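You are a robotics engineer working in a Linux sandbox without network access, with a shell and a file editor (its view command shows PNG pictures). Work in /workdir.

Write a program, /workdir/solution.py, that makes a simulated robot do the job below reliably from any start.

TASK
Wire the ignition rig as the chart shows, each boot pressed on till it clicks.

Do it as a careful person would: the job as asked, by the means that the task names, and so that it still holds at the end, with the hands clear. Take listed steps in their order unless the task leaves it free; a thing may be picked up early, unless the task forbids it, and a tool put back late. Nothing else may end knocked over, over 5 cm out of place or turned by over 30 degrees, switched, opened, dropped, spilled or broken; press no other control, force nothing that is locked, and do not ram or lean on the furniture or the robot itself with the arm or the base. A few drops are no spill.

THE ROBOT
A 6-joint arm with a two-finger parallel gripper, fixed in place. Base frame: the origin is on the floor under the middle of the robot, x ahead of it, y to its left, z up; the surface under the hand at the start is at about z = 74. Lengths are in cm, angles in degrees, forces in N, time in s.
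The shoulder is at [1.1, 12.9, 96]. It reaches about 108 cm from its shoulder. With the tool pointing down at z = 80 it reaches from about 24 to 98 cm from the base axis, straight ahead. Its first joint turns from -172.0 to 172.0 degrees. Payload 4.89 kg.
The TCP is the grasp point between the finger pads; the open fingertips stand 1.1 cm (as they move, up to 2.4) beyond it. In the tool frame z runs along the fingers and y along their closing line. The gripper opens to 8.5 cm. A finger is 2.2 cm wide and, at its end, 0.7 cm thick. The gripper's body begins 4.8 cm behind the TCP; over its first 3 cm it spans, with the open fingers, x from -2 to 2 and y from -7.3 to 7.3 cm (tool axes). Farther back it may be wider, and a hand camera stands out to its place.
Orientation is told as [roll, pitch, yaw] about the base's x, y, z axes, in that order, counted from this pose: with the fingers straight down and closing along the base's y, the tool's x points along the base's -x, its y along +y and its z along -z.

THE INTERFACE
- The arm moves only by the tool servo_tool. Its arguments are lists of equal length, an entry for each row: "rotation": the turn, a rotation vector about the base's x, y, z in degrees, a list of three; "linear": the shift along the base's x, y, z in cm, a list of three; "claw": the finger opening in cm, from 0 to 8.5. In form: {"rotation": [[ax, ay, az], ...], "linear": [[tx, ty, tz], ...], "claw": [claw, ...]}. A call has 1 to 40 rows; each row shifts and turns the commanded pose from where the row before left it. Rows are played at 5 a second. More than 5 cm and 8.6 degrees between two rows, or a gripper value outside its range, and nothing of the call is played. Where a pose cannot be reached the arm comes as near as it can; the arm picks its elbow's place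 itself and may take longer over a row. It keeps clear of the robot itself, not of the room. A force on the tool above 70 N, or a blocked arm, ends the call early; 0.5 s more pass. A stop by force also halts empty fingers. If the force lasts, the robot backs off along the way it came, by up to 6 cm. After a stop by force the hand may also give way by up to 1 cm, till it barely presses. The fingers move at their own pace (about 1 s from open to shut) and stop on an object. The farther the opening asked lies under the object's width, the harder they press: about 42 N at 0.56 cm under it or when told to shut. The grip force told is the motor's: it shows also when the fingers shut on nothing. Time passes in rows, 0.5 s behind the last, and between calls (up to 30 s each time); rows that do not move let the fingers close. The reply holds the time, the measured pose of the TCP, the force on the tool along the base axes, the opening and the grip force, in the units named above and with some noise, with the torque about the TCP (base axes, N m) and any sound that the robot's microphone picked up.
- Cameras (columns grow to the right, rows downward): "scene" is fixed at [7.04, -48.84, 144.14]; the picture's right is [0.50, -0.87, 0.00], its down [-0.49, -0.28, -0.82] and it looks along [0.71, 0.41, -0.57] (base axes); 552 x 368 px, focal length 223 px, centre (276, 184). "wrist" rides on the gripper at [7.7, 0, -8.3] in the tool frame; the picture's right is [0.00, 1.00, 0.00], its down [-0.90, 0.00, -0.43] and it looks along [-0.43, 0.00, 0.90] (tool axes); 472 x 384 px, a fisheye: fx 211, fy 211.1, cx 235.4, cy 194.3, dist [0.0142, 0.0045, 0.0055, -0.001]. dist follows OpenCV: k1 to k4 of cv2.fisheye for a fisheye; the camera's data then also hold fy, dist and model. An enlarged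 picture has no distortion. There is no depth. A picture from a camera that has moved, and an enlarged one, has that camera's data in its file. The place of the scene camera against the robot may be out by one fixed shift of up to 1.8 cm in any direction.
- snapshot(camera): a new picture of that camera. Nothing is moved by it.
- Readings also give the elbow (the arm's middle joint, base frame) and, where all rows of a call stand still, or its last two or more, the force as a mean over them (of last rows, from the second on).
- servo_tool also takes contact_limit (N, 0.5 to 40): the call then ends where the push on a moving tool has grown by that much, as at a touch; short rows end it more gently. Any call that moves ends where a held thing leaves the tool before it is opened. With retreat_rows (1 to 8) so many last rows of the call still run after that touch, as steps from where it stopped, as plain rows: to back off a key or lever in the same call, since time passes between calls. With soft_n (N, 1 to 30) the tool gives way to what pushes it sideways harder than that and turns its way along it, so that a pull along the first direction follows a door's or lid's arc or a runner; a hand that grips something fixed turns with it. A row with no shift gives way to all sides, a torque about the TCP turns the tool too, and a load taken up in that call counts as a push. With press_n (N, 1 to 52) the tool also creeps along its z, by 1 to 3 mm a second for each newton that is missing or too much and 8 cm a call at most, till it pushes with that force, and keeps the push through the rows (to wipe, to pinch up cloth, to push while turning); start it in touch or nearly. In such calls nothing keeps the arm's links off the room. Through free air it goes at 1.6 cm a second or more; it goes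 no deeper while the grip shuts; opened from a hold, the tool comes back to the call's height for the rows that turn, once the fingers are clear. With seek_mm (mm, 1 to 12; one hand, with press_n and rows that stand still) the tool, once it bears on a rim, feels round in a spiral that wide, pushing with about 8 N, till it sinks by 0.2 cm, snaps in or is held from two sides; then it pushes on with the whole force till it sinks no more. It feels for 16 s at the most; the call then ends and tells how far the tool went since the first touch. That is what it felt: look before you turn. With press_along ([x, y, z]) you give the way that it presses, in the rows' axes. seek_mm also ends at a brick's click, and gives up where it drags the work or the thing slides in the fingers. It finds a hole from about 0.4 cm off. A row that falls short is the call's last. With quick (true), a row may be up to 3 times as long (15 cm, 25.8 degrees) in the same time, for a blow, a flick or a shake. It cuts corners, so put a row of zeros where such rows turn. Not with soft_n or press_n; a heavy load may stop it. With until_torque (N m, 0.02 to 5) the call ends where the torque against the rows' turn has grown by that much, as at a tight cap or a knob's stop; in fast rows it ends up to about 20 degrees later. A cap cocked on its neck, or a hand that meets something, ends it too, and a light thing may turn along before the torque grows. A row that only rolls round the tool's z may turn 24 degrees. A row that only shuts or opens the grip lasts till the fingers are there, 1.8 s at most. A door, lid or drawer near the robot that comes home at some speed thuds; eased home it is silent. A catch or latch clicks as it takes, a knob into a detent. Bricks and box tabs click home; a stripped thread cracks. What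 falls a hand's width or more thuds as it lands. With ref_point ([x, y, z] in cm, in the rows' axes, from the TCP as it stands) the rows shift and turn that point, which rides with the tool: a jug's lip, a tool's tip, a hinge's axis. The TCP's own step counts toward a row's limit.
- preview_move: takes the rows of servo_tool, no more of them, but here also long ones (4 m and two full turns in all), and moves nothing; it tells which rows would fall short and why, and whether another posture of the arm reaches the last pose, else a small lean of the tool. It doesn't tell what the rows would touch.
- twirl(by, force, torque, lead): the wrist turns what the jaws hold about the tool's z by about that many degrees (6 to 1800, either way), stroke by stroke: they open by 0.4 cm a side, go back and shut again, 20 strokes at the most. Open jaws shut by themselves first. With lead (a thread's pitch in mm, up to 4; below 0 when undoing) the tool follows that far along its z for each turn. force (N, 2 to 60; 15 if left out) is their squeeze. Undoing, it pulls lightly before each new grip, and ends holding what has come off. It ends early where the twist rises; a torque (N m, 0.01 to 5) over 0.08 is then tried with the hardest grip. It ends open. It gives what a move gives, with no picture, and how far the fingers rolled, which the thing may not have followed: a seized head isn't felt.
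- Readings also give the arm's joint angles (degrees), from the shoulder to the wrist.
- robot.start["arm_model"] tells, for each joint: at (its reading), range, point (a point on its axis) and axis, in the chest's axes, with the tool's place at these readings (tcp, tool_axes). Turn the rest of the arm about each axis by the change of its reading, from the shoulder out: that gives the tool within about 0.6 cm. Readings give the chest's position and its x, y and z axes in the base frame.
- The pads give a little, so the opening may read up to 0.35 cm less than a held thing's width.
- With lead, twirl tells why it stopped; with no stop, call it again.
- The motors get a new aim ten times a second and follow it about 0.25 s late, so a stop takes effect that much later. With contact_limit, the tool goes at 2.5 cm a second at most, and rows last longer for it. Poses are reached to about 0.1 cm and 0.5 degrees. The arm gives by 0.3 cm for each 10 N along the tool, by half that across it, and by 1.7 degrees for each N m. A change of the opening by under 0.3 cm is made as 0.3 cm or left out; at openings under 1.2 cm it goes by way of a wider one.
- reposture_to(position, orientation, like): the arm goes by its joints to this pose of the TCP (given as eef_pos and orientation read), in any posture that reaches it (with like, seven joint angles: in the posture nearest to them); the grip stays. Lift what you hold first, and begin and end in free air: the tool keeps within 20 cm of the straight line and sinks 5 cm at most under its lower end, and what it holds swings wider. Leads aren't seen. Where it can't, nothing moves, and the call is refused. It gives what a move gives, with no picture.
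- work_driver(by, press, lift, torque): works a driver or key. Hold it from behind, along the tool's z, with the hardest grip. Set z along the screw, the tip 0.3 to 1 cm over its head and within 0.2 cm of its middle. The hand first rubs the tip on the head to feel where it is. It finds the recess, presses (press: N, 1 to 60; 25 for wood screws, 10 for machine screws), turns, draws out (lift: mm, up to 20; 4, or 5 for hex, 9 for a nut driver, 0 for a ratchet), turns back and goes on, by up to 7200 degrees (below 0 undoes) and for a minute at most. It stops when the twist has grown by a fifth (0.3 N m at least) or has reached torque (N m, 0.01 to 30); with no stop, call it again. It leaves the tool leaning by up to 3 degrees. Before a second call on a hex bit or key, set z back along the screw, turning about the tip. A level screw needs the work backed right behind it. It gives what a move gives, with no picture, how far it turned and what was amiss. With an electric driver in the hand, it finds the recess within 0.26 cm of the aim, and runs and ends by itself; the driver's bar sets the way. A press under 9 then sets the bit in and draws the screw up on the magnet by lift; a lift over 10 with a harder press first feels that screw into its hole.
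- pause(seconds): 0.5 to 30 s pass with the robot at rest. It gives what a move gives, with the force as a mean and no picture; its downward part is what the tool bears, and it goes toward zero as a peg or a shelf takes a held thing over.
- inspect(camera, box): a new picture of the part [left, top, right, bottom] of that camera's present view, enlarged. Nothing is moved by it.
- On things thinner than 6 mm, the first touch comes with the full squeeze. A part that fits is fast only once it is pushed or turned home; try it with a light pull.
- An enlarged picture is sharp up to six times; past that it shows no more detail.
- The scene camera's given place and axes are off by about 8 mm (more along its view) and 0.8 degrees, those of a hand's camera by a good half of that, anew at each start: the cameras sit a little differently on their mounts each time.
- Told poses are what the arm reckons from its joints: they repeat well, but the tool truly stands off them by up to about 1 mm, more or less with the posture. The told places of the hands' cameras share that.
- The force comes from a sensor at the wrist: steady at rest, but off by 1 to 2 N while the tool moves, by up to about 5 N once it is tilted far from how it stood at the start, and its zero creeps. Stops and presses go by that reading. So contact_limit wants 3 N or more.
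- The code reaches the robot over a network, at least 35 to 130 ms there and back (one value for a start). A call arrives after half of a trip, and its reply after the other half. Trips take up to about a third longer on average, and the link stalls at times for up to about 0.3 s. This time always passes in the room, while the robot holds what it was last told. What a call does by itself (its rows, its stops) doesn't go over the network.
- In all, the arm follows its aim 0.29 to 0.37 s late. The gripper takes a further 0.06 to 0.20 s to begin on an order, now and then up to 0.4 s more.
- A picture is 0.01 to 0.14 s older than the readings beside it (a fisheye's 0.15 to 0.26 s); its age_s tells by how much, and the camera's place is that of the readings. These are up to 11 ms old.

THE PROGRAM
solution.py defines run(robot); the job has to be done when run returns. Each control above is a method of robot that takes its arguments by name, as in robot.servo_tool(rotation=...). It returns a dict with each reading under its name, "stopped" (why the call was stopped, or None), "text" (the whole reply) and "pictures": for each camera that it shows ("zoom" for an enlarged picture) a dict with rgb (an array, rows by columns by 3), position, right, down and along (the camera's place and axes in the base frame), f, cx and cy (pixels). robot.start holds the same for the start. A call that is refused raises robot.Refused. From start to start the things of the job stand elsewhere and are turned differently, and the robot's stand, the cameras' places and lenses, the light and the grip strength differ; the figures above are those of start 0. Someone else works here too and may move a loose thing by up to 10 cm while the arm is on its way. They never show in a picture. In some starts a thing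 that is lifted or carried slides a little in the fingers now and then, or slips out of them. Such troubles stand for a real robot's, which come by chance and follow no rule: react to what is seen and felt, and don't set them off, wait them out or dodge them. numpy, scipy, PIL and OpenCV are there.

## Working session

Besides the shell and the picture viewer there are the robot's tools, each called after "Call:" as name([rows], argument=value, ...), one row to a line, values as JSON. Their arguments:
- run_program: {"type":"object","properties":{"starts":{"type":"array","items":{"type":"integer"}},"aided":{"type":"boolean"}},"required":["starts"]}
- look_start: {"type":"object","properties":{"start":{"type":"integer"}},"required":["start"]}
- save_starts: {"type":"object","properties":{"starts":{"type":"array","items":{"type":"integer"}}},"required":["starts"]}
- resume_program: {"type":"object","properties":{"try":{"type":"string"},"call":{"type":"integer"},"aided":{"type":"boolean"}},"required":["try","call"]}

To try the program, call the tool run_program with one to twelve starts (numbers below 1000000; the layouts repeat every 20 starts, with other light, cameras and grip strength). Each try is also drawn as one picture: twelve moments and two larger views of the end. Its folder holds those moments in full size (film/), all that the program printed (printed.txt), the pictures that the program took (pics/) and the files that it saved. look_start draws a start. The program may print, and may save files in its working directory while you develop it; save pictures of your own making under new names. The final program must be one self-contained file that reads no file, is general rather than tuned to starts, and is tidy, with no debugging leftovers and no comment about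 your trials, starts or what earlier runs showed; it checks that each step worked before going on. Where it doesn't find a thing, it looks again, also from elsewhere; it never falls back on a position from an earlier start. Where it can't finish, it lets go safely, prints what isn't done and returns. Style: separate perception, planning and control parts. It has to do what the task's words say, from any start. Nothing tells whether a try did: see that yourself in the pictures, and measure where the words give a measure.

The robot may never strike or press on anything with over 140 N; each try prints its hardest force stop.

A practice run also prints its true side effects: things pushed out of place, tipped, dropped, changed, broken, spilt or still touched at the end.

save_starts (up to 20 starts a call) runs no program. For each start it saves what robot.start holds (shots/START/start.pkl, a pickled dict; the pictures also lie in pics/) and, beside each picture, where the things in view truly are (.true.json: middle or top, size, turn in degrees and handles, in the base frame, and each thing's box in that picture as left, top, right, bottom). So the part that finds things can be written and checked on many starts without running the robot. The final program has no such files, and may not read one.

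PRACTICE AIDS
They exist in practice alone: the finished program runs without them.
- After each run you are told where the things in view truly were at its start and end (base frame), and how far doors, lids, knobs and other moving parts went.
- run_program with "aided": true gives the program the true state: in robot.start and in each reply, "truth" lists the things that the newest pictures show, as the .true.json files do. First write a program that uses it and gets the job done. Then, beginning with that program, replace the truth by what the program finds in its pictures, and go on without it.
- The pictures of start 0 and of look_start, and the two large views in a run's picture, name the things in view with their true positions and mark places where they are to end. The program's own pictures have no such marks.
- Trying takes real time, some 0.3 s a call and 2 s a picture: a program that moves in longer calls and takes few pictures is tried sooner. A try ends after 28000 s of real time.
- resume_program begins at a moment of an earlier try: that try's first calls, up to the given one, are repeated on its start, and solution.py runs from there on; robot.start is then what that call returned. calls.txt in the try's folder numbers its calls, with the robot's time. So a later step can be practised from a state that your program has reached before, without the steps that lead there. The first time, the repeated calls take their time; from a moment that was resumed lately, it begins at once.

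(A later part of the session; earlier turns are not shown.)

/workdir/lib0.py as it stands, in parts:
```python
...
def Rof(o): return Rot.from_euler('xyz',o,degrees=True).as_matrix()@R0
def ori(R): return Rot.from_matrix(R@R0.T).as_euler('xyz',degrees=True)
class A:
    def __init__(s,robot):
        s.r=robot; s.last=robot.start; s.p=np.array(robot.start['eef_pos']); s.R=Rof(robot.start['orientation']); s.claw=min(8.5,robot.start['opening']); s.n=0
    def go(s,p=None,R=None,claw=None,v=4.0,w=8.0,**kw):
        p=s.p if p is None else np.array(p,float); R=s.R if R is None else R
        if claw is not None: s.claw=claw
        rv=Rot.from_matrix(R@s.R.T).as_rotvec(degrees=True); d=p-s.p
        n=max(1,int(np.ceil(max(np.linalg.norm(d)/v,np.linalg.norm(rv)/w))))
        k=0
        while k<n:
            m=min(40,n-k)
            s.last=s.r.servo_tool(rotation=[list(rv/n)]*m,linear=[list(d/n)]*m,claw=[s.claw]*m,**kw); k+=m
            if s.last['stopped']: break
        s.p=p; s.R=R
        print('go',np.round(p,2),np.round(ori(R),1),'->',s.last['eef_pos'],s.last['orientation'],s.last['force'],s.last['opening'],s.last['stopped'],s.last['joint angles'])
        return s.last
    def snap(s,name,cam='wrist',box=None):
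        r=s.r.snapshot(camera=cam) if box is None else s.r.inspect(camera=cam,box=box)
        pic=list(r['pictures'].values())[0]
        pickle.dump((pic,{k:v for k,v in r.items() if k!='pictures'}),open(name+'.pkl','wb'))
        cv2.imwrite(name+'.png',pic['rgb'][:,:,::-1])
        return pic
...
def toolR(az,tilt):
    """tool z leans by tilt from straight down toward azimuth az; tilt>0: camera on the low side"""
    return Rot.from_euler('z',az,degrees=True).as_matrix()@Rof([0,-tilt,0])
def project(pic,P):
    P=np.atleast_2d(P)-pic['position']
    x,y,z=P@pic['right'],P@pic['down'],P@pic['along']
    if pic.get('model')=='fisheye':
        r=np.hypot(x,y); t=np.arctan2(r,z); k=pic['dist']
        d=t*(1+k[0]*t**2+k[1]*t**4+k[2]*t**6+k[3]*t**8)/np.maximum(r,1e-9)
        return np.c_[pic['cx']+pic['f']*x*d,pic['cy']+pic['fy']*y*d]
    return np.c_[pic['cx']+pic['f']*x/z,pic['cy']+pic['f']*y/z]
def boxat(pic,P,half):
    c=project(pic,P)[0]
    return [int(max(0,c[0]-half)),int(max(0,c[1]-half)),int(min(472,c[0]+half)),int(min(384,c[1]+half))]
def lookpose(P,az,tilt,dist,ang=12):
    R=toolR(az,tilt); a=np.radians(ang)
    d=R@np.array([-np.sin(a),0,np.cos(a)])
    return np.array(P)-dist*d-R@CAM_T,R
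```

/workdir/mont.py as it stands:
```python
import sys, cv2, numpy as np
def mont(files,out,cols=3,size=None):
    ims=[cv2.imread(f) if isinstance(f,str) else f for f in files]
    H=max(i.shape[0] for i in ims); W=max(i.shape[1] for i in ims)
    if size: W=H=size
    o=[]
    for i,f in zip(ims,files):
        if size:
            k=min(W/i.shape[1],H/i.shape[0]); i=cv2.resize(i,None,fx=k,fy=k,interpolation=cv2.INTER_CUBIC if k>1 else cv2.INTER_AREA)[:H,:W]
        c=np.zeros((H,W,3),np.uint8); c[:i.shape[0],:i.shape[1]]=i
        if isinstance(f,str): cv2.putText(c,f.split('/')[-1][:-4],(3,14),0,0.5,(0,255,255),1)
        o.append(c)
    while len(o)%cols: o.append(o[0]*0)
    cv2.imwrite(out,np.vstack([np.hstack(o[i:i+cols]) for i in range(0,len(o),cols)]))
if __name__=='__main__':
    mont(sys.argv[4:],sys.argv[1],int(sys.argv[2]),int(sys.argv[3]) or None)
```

View /workdir/v/a.png

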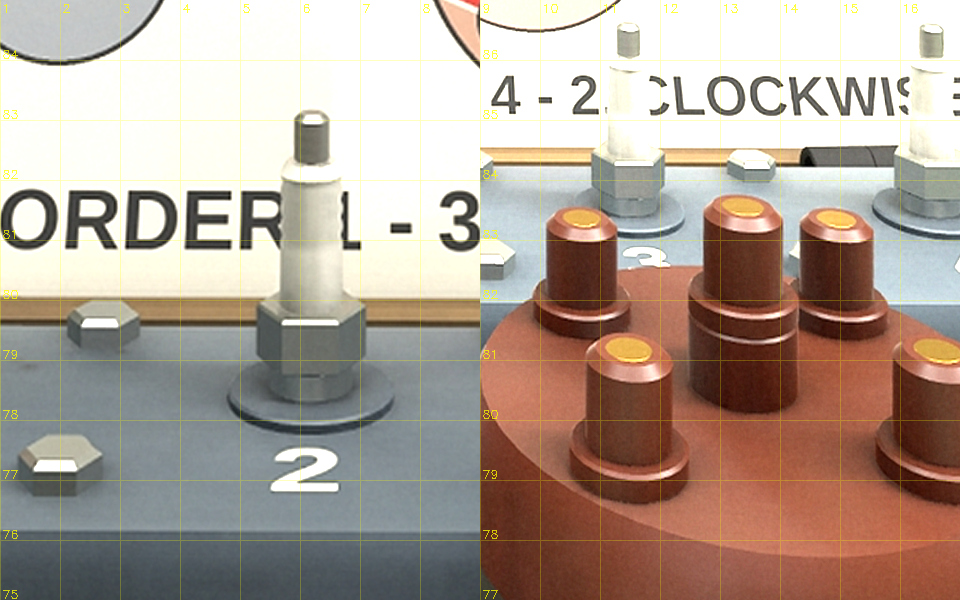

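View /workdir/v/b.png

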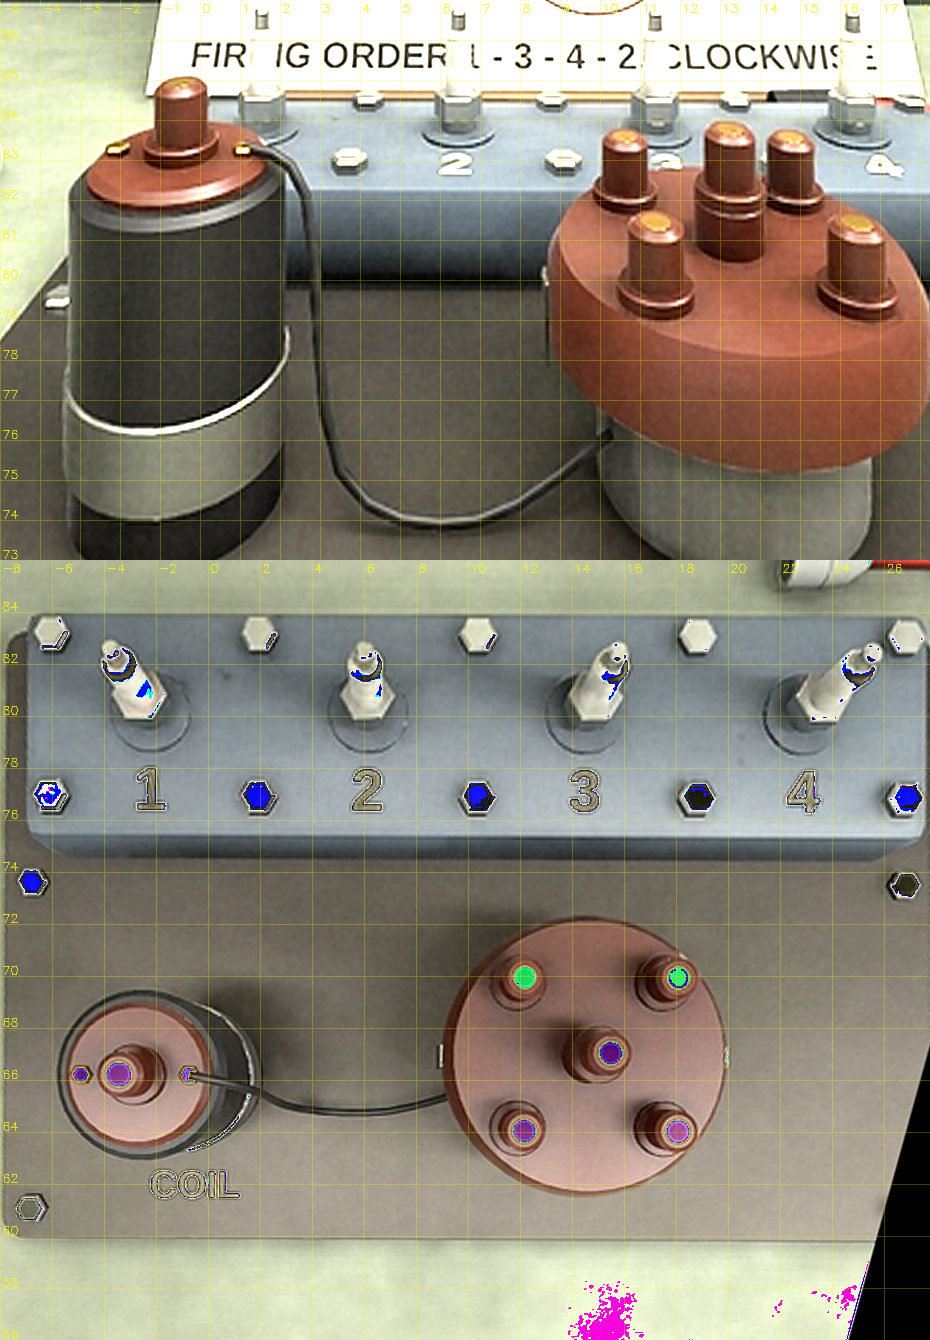

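```bash
cd /workdir; sed -i "s/^        print('go'.*/        if s.verbose: s.say('go')/" lib0.py; python3 - <<'EOF'
s=open('/workdir/lib0.py').read()
s=s.replace("class A:\n","class A:\n    verbose=False\n    def say(s,t): print(t,s.last['eef_pos'],s.last['orientation'],'F',s.last['force'],'op',s.last['opening'],s.last['finger_force'],s.last['stopped'],s.last['joint angles'],[(k,v) for k,v in s.last.items() if 'sound' in k or 'hear' in k])\n    def sync(s): s.p=np.array(s.last['eef_pos']); s.R=Rof(s.last['orientation'])\n")
s+='''
def scbox(robot,P,half):
    c=project(robot.start['pictures']['scene'],P)[0]
    return [int(c[0]-half),int(c[1]-half),int(c[0]+half),int(c[1]+half)]
def Rz(a): return Rot.from_euler('z',a,degrees=True).as_matrix()
def pickR(az,al): return toolR(az,al)@np.diag([-1.,-1,1])
'''
open('/workdir/lib0.py','w').write(s)
EOF
cat lib0.py > solution.py; cat >> solution.py <<'EOF'
def run(robot):
    a=A(robot)
    a.go([55,-25,100],Rof([0,0,0]))
    a.go([35,-30,100],Rof([0,0,0]))
    a.snap('fing_open','scene',scbox(robot,[35,-30,103],35))
    a.go(claw=1.8); a.go(); a.go(); a.go()
    a.snap('fing_18','scene',scbox(robot,[35,-30,103],35))
    a.go(R=Rof([0,0,-60])); a.go()
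    a.snap('fing_18b','scene',scbox(robot,[35,-30,101],25))
    a.go(R=Rof([0,0,30])); a.go()
    a.snap('fing_18c','scene',scbox(robot,[35,-30,103],45))
    a.snap('w18',box=[175,200,295,320])
    a.go([50,-35,79],Rof([0,0,0]))
    for c in (1.7,3.0,4.0):
        a.go(claw=c); a.go(); a.go()
        a.go([50,-35,75],contact_limit=4,v=0.25); a.say('touch'); a.sync(); a.go(a.p+[0,0,2])
    a.go([50,-35,90]); a.go(R=Rof([0,0,-60]));
    for al in (30,45,55,65):
        a.go([50,-35,85],pickR(90,al),claw=1.7); a.go([50,-35,78]); a.go()
        a.go([50,-35,74],contact_limit=4,v=0.25); a.say('touch %d'%al); a.sync(); 
        a.snap('touch%d'%al,'scene',scbox(robot,[50,-42,80],50))
        a.go(a.p+[0,0,5])
    print(a.last['text'])
EOF
```

```text
(no output)
```

Call:
run_program(starts=[0])

```text
start 0: the program ran to its end; ended at 69 s after 57 calls; force stops 0; side effects: none; picture: runs/005_start0/film.png
truly, at the start (base frame, cm): blue coil lead middle [50.3, 14.7, 74.4]; short tower boot middle [45.5, 6.9, 74.9], turned -97.0 degrees; short tower boot middle [49.7, 5.6, 74.9], turned -126.0 degrees; red plug lead middle [68.1, 24.2, 74.4]; short tower boot middle [69.0, 15.0, 74.9], turned -66.0 degrees; long plug boot middle [73.0, 16.8, 74.8], turned -72.0 degrees; red plug lead middle [80.5, 24.9, 74.4]; short tower boot middle [79.3, 15.6, 74.9], turned -78.0 degrees; long plug boot middle [83.6, 16.6, 74.8], turned -84.0 degrees; red plug lead middle [64.8, -45.2, 74.4]; short tower boot middle [66.2, -36.1, 74.9], turned -107.0 degrees; long plug boot middle [70.1, -38.2, 74.8], turned -61.0 degrees; red plug lead middle [88.7, -32.7, 74.4]; long plug boot middle [90.6, -24.1, 74.8], turned -36.0 degrees
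truly, at the end (base frame, cm): blue coil lead middle [50.3, 14.7, 74.4]; short tower boot middle [45.5, 6.9, 74.9], turned -97.0 degrees; short tower boot middle [49.7, 5.6, 74.9], turned -126.0 degrees; red plug lead middle [68.1, 24.2, 74.4]; red plug lead middle [80.5, 24.9, 74.4]; short tower boot middle [79.3, 15.6, 74.9], turned -78.0 degrees; red plug lead middle [64.8, -45.2, 74.4]; short tower boot middle [66.2, -36.1, 74.9], turned -107.0 degrees; long plug boot middle [70.1, -38.2, 74.8], turned -61.0 degrees; red plug lead middle [88.7, -32.7, 74.4]; short tower boot middle [86.1, -23.8, 74.9], turned -83.0 degrees; long plug boot middle [90.6, -24.1, 74.8], turned -36.0 degrees
touch [49.94, -35.03, 76.4] [0.1, 0.1, 0.0] F [0.0, -0.3, 0.4] op 1.8 0.1 stopped in row 12: the force on the tool changed by as much as was asked; the commanded pose now lies on the row's line, as far along as the tool got [-52.3, 30.8, 0.0, 113.5, 144.3, 90.0, -52.3] []
touch [49.96, -35.01, 76.32] [0.1, 0.0, 0.0] F [-0.1, 0.0, 0.6] op 3.01 0.1 stopped in row 11: the force on the tool changed by as much as was asked; the commanded pose now lies on the row's line, as far along as the tool got [-52.3, 30.9, 0.0, 113.6, 144.4, 90.0, -52.3] []
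touch [49.96, -35.01, 76.22] [0.0, 0.0, 0.0] F [-0.1, -0.1, 0.6] op 4.0 0.1 stopped in row 11: the force on the tool changed by as much as was asked; the commanded pose now lies on the row's line, as far along as the tool got [-52.3, 31.1, 0.0, 113.6, 144.6, 90.0, -52.3] []
touch 30 [49.97, -34.99, 76.61] [-0.2, 30.0, -90.3] F [0.0, -1.1, 1.1] op 1.67 0.1 stopped in row 8: the force on the tool changed by as much as was asked; the commanded pose now lies on the row's line, as far along as the tool got [-59.0, 38.0, 0.0, 96.6, 108.2, 75.1, 27.8] []
touch 45 [49.99, -35.06, 76.47] [0.1, 44.8, -89.7] F [0.8, -1.6, 1.8] op 1.67 0.1 stopped in row 8: the force on the tool changed by as much as was asked; the commanded pose now lies on the row's line, as far along as the tool got [-61.1, 44.8, 0.0, 86.6, 90.3, 70.2, 21.1] []
touch 55 [49.98, -34.95, 76.24] [0.1, 55.0, -89.8] F [0.8, -1.4, 1.8] op 1.67 0.1 stopped in row 9: the force on the tool changed by as much as was asked; the commanded pose now lies on the row's line, as far along as the tool got [-62.2, 50.3, 0.0, 79.6, 78.2, 67.6, 16.7] []
touch 65 [50.01, -35.03, 75.98] [0.0, 65.3, -90.1] F [1.1, -1.6, 1.5] op 1.67 0.0 stopped in row 11: the force on the tool changed by as much as was asked; the commanded pose now lies on the row's line, as far along as the tool got [-63.1, 56.6, 0.0, 71.9, 65.8, 65.6, 12.0] []
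clock: 69.2
eef_pos: [50.0, -35.0, 80.97]
orientation: [0.0, 65.2, -90.1]
force: [1.0, -1.9, 0.3]
torque: [0.05, 0.05, 0.14]
opening: 1.67
finger_force: 0.0
joint angles: [-63.1, 52.3, 0.0, 71.8, 61.5, 65.7, 12.1]
elbow: [21.91, -29.7, 122.0]
joints allow a turn about the tool's z of: [160.0, -180.0]
chest position: [0.01, 0.0, 95.98]
chest axes: [[1.0, 0.0, 0.0], [0.0, 1.0, 0.0], [0.0, 0.0, 1.0]]
```

```bash
cd /workdir; D=runs/005_start0; python3 mont.py v/a.png 3 480 $(ls $D/{fing_18,fing_18b,fing_18c,w18,touch55,touch65}.png); python3 -c "
import cv2,numpy as np
a=cv2.imread('v/a.png'); cv2.imwrite('v/a.png',(255*(a/255.)**0.6).astype(np.uint8))"
```

```text
(no output)
```

View /workdir/v/a.png

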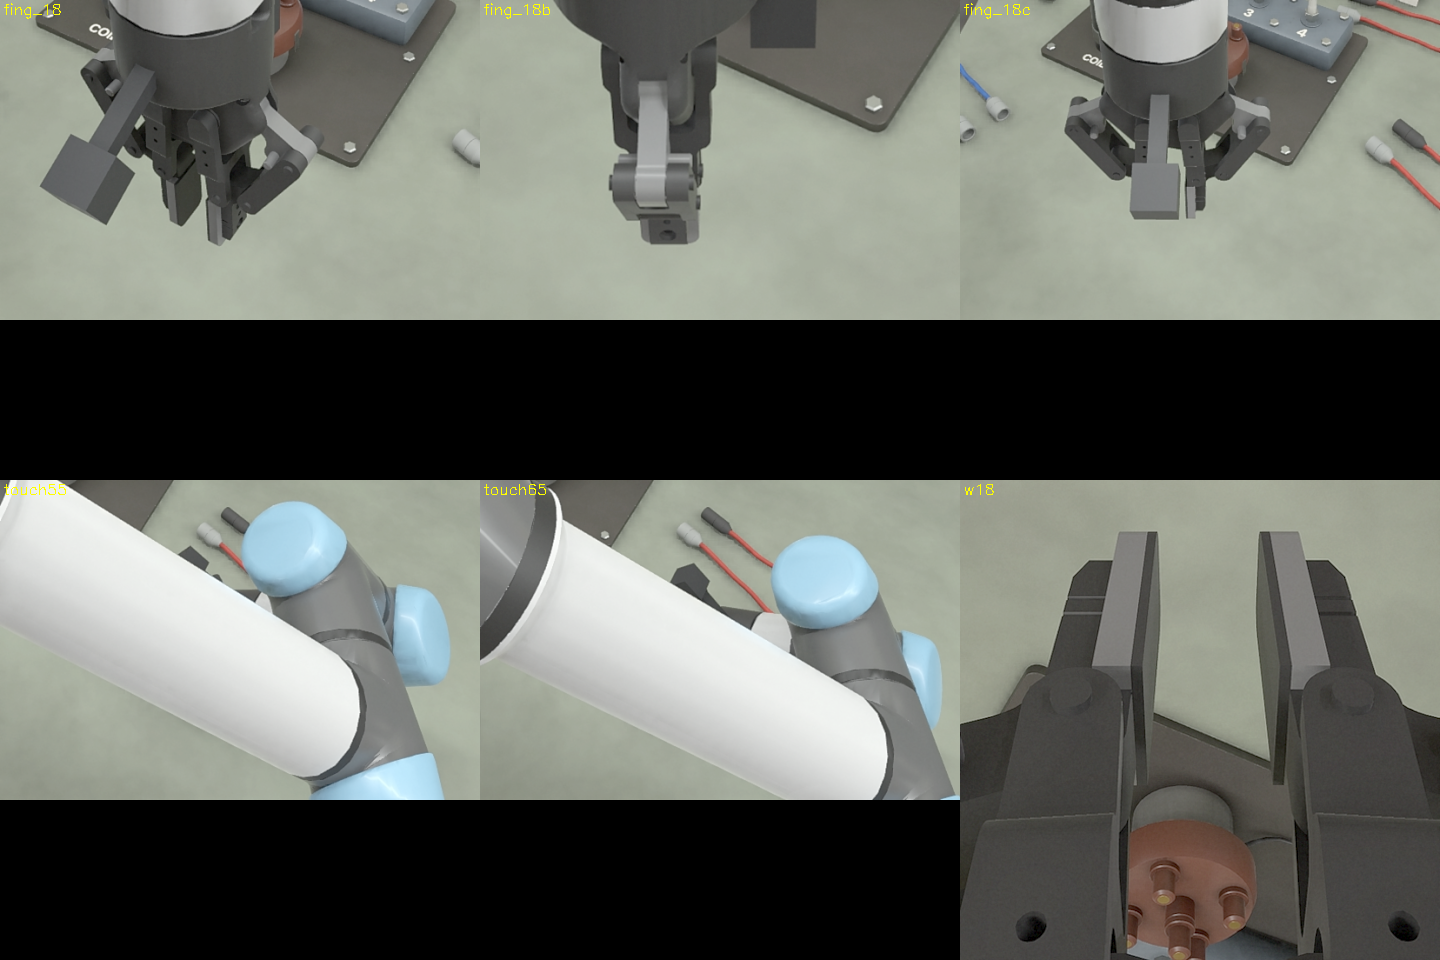

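```bash
cd /workdir; cat >> lib0.py <<'EOF'
def boots(r): return [(t['name'][0],t['centre'],t['tilt']) for t in r['truth'] if 'boot' in t['name']] if isinstance(r['truth'],list) else [(t['name'][0],t['centre'],t['tilt']) for t in r['truth']['things'] if 'boot' in t['name']]
def grip_geom(al,sm):
    """mouth position and boot axis in the tool frame"""
    s,c=np.sin(np.radians(al)),np.cos(np.radians(al))
    ref=np.array([-1.1+0.75*s,0,2.4-0.75*c]); u=np.array([c,0,s])
    return ref+sm*u,u
def pick(a,cen,az,L,al=55,sm=1.35,op=3.2):
    u=np.array([np.cos(np.radians(az)),np.sin(np.radians(az)),0]); mouth=np.array(cen)+u*L/2
    A_=(az+360)%360-180
    m,ut=grip_geom(al,sm); R=toolR(A_,-al); p=mouth-R@m
    if mouth[2]<74.85: p[2]+=0.05
    a.go([a.p[0],a.p[1],max(a.p[2],100)]); a.go([p[0],p[1],100],toolR(0,0),claw=op); a.go(R=toolR(A_/2,0)); a.go(R=toolR(A_,0)); a.go(p+[0,0,5],R); a.go(p,v=1.5); a.go(); 
    a.go(claw=0); a.go(); a.say('grip')
    return m,ut,A_
EOF
cat lib0.py > solution.py; cat >> solution.py <<'EOF'
def run(robot):
    a=A(robot)
    m,ut,A_=pick(a,[66.2,-36.1,74.9],73,3.2)
    a.snap('g0',box=[195,190,275,270])
    a.go(a.p+[0,0,6],v=2); a.snap('g1',box=[195,190,275,270]); a.snap('s1','scene',scbox(robot,[66,-32,82],60))
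    a.go(a.p+[0,3,8],toolR(A_,0),v=2); a.snap('s2','scene',scbox(robot,[66,-32,82],60))
    a.go(a.p+[0,3,0],toolR(A_/2,20),v=2); a.snap('s3','scene',scbox(robot,[66,-32,82],60))
    T=np.array([64.47,-15.70,82.34]); R=toolR(45,35); p=T-R@m
    a.go(p+[0,0,4],R,v=2); a.snap('s4','scene',scbox(robot,[66,-25,82],60))
    a.go(p+[0,0,0.5],R,v=1); a.go(); a.snap('g2',box=[175,150,295,270]); a.say('above')
    for i in range(12):
        a.go(a.p+[0,0,-0.25],v=1); print(i,round(a.p[2]-p[2],2),np.round(a.last['eef_pos']-p,2),a.last['force'],a.last['torque'],a.last['opening'],[k for k in a.last if k not in robot.start and 'joints allow' not in k])
        if a.last['force'][2]>45: break
    print(a.last['text'])
    a.snap('g3',box=[175,150,295,270])
    a.go(claw=2.8); a.go(); a.go(a.p-R[:,2]*6,v=2); a.snap('g4',box=[135,110,335,310])
    a.go(a.p+[-10,-5,8]); a.snap('s5','scene',scbox(robot,[66,-22,82],60)); a.snap('w5')
    a.go([45,10,105],toolR(0,0)); a.snap('s6','scene',scbox(robot,[66,-22,82],60))
EOF
```

```text
(no output)
```

Call:
run_program(starts=[0])

```text
start 0: the program ran to its end; ended at 47 s after 44 calls; force stops 0; side effects: none; picture: runs/006_start0/film.png
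truly, at the start (base frame, cm): blue coil lead middle [50.3, 14.7, 74.4]; short tower boot middle [45.5, 6.9, 74.9], turned -97.0 degrees; short tower boot middle [49.7, 5.6, 74.9], turned -126.0 degrees; red plug lead middle [68.1, 24.2, 74.4]; short tower boot middle [69.0, 15.0, 74.9], turned -66.0 degrees; long plug boot middle [73.0, 16.8, 74.8], turned -72.0 degrees; red plug lead middle [80.5, 24.9, 74.4]; short tower boot middle [79.3, 15.6, 74.9], turned -78.0 degrees; long plug boot middle [83.6, 16.6, 74.8], turned -84.0 degrees; red plug lead middle [64.8, -45.2, 74.4]; short tower boot middle [66.2, -36.1, 74.9], turned -107.0 degrees; long plug boot middle [70.1, -38.2, 74.8], turned -61.0 degrees; red plug lead middle [88.7, -32.7, 74.4]; long plug boot middle [90.6, -24.1, 74.8], turned -36.0 degrees
truly, at the end (base frame, cm): blue coil lead middle [50.3, 14.7, 74.4]; short tower boot middle [45.5, 6.9, 74.9], turned -97.0 degrees; short tower boot middle [49.7, 5.6, 74.9], turned -126.0 degrees; red plug lead middle [68.1, 24.2, 74.4]; short tower boot middle [69.0, 15.0, 74.9], turned -66.0 degrees; long plug boot middle [73.0, 16.8, 74.8], turned -72.0 degrees; red plug lead middle [80.5, 24.9, 74.4]; short tower boot middle [79.3, 15.6, 74.9], turned -78.0 degrees; long plug boot middle [83.6, 16.6, 74.8], turned -84.0 degrees; red plug lead middle [63.3, -14.0, 91.4]; short tower boot middle [64.4, -15.8, 82.6], turned 45.0 degrees; long plug boot middle [62.6, -13.0, 82.8], turned 46.0 degrees; red plug lead middle [88.7, -32.7, 74.4]; short tower boot middle [86.1, -23.8, 74.9], turned -83.0 degrees; long plug boot middle [90.6, -24.1, 74.8], turned -36.0 degrees
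grip [65.8, -37.05, 76.49] [-0.1, 54.9, -107.1] F [0.5, -1.3, 0.8] op 1.84 42.0 None [-56.0, 58.4, 0.0, 64.3, 80.9, 50.5, 35.5] []
above [63.37, -16.74, 85.49] [-0.1, -35.2, 45.1] F [0.0, -0.3, 0.3] op 1.84 42.0 None [-43.5, 23.9, 0.0, 115.4, 140.5, 54.9, -88.1] []
0 0.25 [-0.01  0.03  0.27] [-0.2, -0.3, 0.1] [-0.01, -0.02, 0.03] 1.84 []
1 0.0 [ 0.01  0.02 -0.05] [-0.2, -0.3, 0.5] [-0.03, -0.01, 0.0] 1.84 []
2 -0.25 [-0.01 -0.03 -0.09] [-0.5, -1.0, 4.8] [-0.02, -0.01, 0.02] 1.84 []
3 -0.5 [-0.07 -0.04 -0.15] [0.4, -1.7, 9.4] [-0.05, -0.07, 0.0] 1.84 []
4 -0.75 [-0.08 -0.07 -0.18] [-2.7, -1.6, 14.9] [-0.01, -0.05, 0.01] 1.84 []
5 -1.0 [-0.12 -0.12 -0.26] [-3.4, -1.6, 19.0] [-0.01, 0.0, 0.03] 1.84 []
6 -1.25 [-0.12 -0.22 -0.9 ] [-2.9, -5.6, 8.1] [-0.12, -0.05, -0.02] 1.84 []
7 -1.5 [-0.13 -0.24 -1.04] [-3.1, -4.9, 12.3] [-0.05, -0.03, 0.01] 1.84 []
8 -1.75 [-0.14 -0.21 -1.32] [-2.9, -5.7, 10.3] [-0.01, -0.08, 0.02] 1.84 []
9 -2.0 [-0.15 -0.23 -1.44] [-3.4, -5.0, 14.7] [0.05, -0.11, 0.04] 1.84 ['heard']
10 -2.25 [-0.15 -0.23 -1.45] [-4.0, -4.1, 19.4] [0.1, -0.2, 0.06] 1.84 []
11 -2.5 [-0.16 -0.24 -1.47] [-4.8, -3.2, 24.1] [0.16, -0.22, 0.08] 1.84 []
clock: 38.8
eef_pos: [63.23, -17.02, 83.56]
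orientation: [-0.8, -36.0, 45.5]
force: [-4.8, -3.2, 24.1]
torque: [0.16, -0.22, 0.08]
opening: 1.84
finger_force: 42.0
joint angles: [-44.1, 26.3, 0.0, 116.5, 144.0, 54.0, -88.9]
elbow: [19.99, -12.6, 134.1]
joints allow a turn about the tool's z of: [260.0, -80.0]
chest position: [-0.04, 0.0, 95.98]
chest axes: [[1.0, 0.0, 0.0006], [0.0, 1.0, -0.0001], [-0.0006, 0.0001, 1.0]]
```

```bash
cd /workdir; D=runs/006_start0; python3 mont.py v/a.png 4 420 $D/{g0,g1,g2,g3,s1,s2,s3,s4,g4,s5,s6,w5}.png; python3 -c "
import cv2,numpy as np
a=cv2.imread('v/a.png'); cv2.imwrite('v/a.png',(255*(a/255.)**0.75).astype(np.uint8))"
```

```text
(no output)
```

View /workdir/v/a.png

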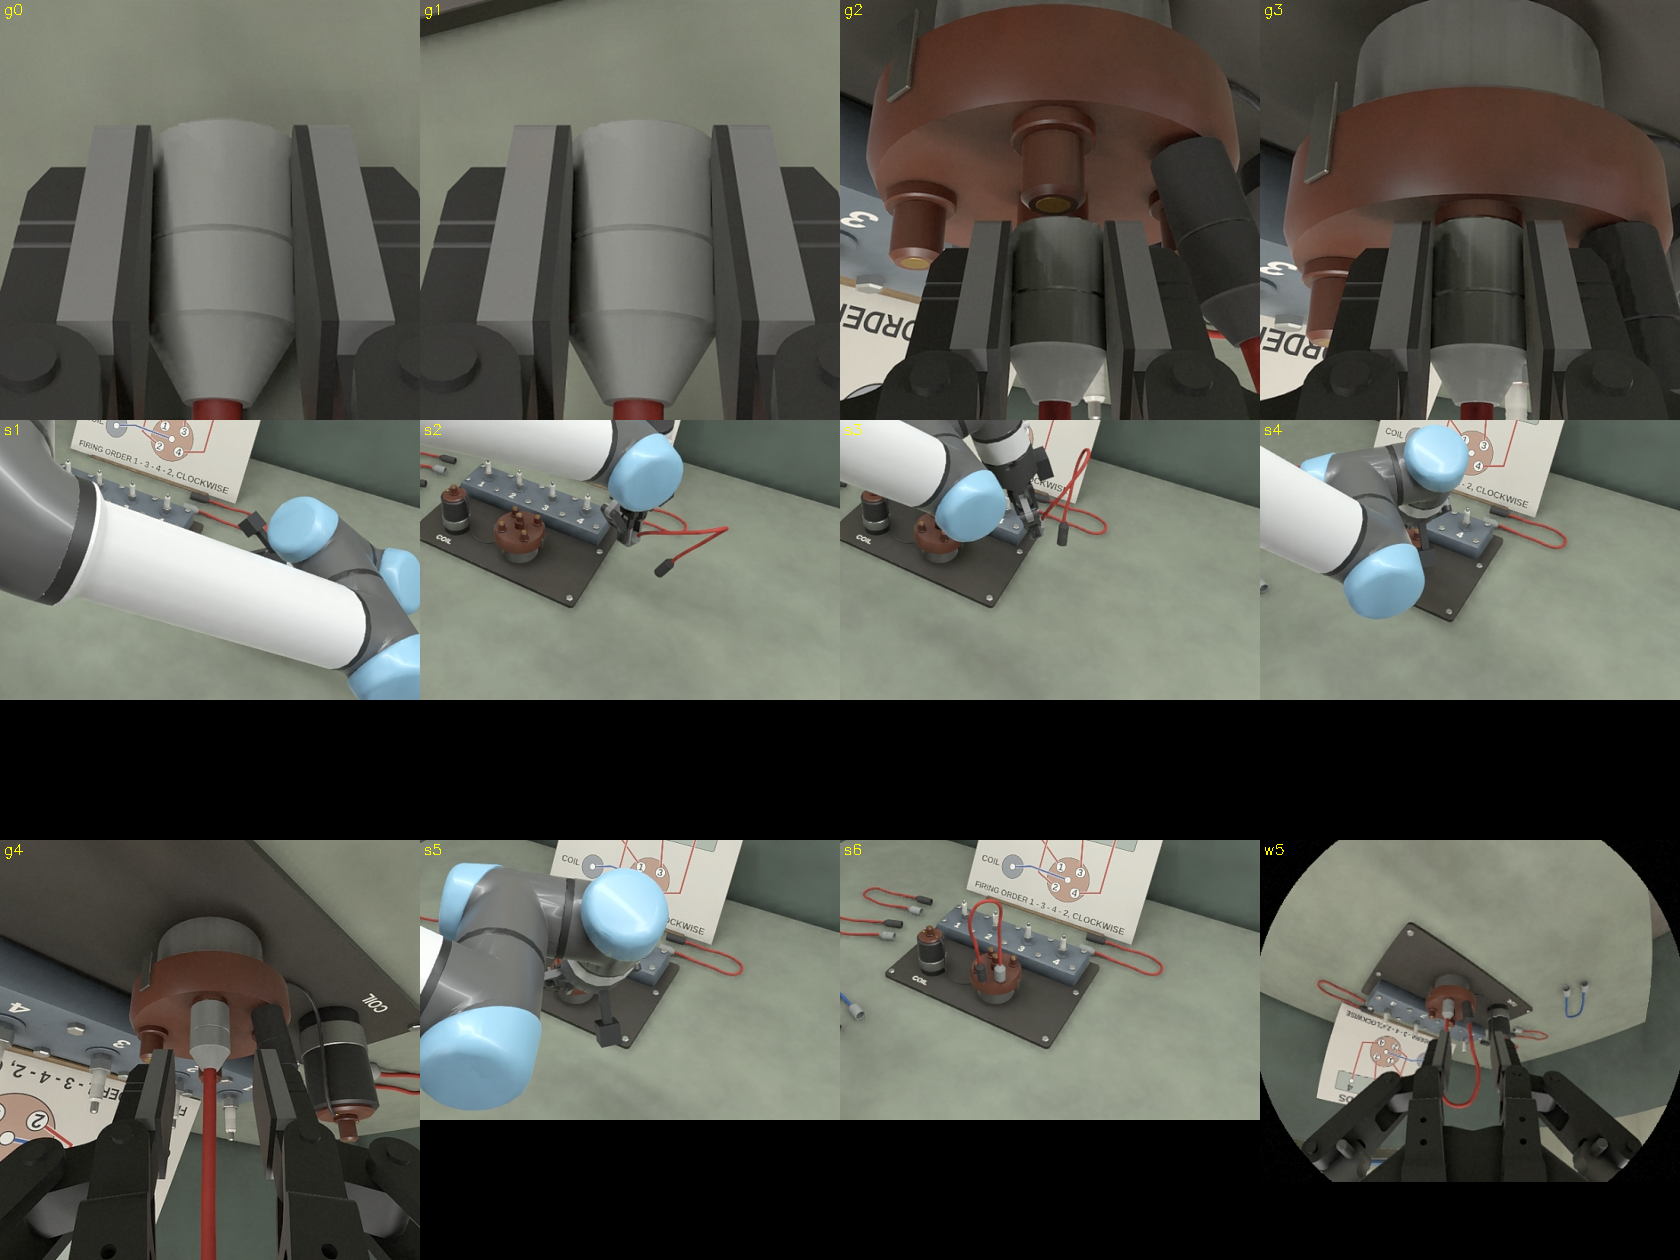

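```bash
cd /workdir; cat >> lib0.py <<'EOF'
def rays(pic,uv):
    uv=np.atleast_2d(uv).astype(float)
    x=(uv[:,0]-pic['cx'])/pic['f']; y=(uv[:,1]-pic['cy'])/pic.get('fy',pic['f'])
    if pic.get('model')=='fisheye':
        d=np.hypot(x,y); t=d.copy(); k=pic['dist']
        for _ in range(8): t=d/(1+k[0]*t**2+k[1]*t**4+k[2]*t**6+k[3]*t**8)
        s=np.sin(t)/np.maximum(d,1e-9); v=np.c_[x*s,y*s,np.cos(t)]
    else:
        v=np.c_[x,y,np.ones_like(x)]; v/=np.linalg.norm(v,axis=1)[:,None]
    return v@np.array([pic['right'],pic['down'],pic['along']])
def onplane(pic,uv,z):
    d=rays(pic,uv); return pic['position']+d*((z-pic['position'][2])/d[:,2])[:,None]
EOF
cat lib0.py > solution.py; cat >> solution.py <<'EOF'
def run(robot):
    a=A(robot)
    a.go([a.p[0],a.p[1],114]); a.go([62,-8,114],toolR(0,0)); a.go()
    w=a.snap('ov')
    f=cv2.GaussianBlur(w['rgb'].astype(np.float32),(0,0),1)
    m=((f[...,0]>1.45*f[...,1])&(f[...,0]>30)).astype(np.uint8)
    m=cv2.morphologyEx(m,cv2.MORPH_CLOSE,np.ones((5,5),np.uint8))
    dt=cv2.distanceTransform(m,cv2.DIST_L2,5)
    v,u=np.unravel_index(np.argmax(dt),dt.shape)
    C=onplane(w,[u,v],80)[0]
    a.snap('ovz',box=boxat(w,C+[3,5,0],90))
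    for i,(az,tilt,dist) in enumerate([(0,0,28),(70,30,30),(-70,30,30),(0,35,30)]):
        p,R=lookpose(C+[0,6,2],az,tilt,dist)
        a.go([p[0],p[1],p[2]],R); a.go()
        w=a.snap(f'f{i}')
        a.snap(f'z{i}',box=boxat(w,C+[0,6,2],80))
        if i==3: a.snap('plugs',box=boxat(w,C+[12,3.5,0],100))
    p,R=lookpose(C+[32,3,6],0,45,45,ang=25); a.go(p,R); a.go(); w=a.snap('fc'); a.snap('chart',box=boxat(w,C+[32,3,6],100))
    for n,dy in (('L',33),('R',-27)):
        P=np.array([C[0]-2,C[1]+dy,74.5])
        p,R=lookpose(P,0,0,42,ang=0); a.go(p,R); a.go(); w=a.snap('f'+n); a.snap('z'+n,box=boxat(w,P,100))
        a.snap('z'+n+'2',box=boxat(w,P+[15,0,0],70))
EOF
```

```text
(no output)
```

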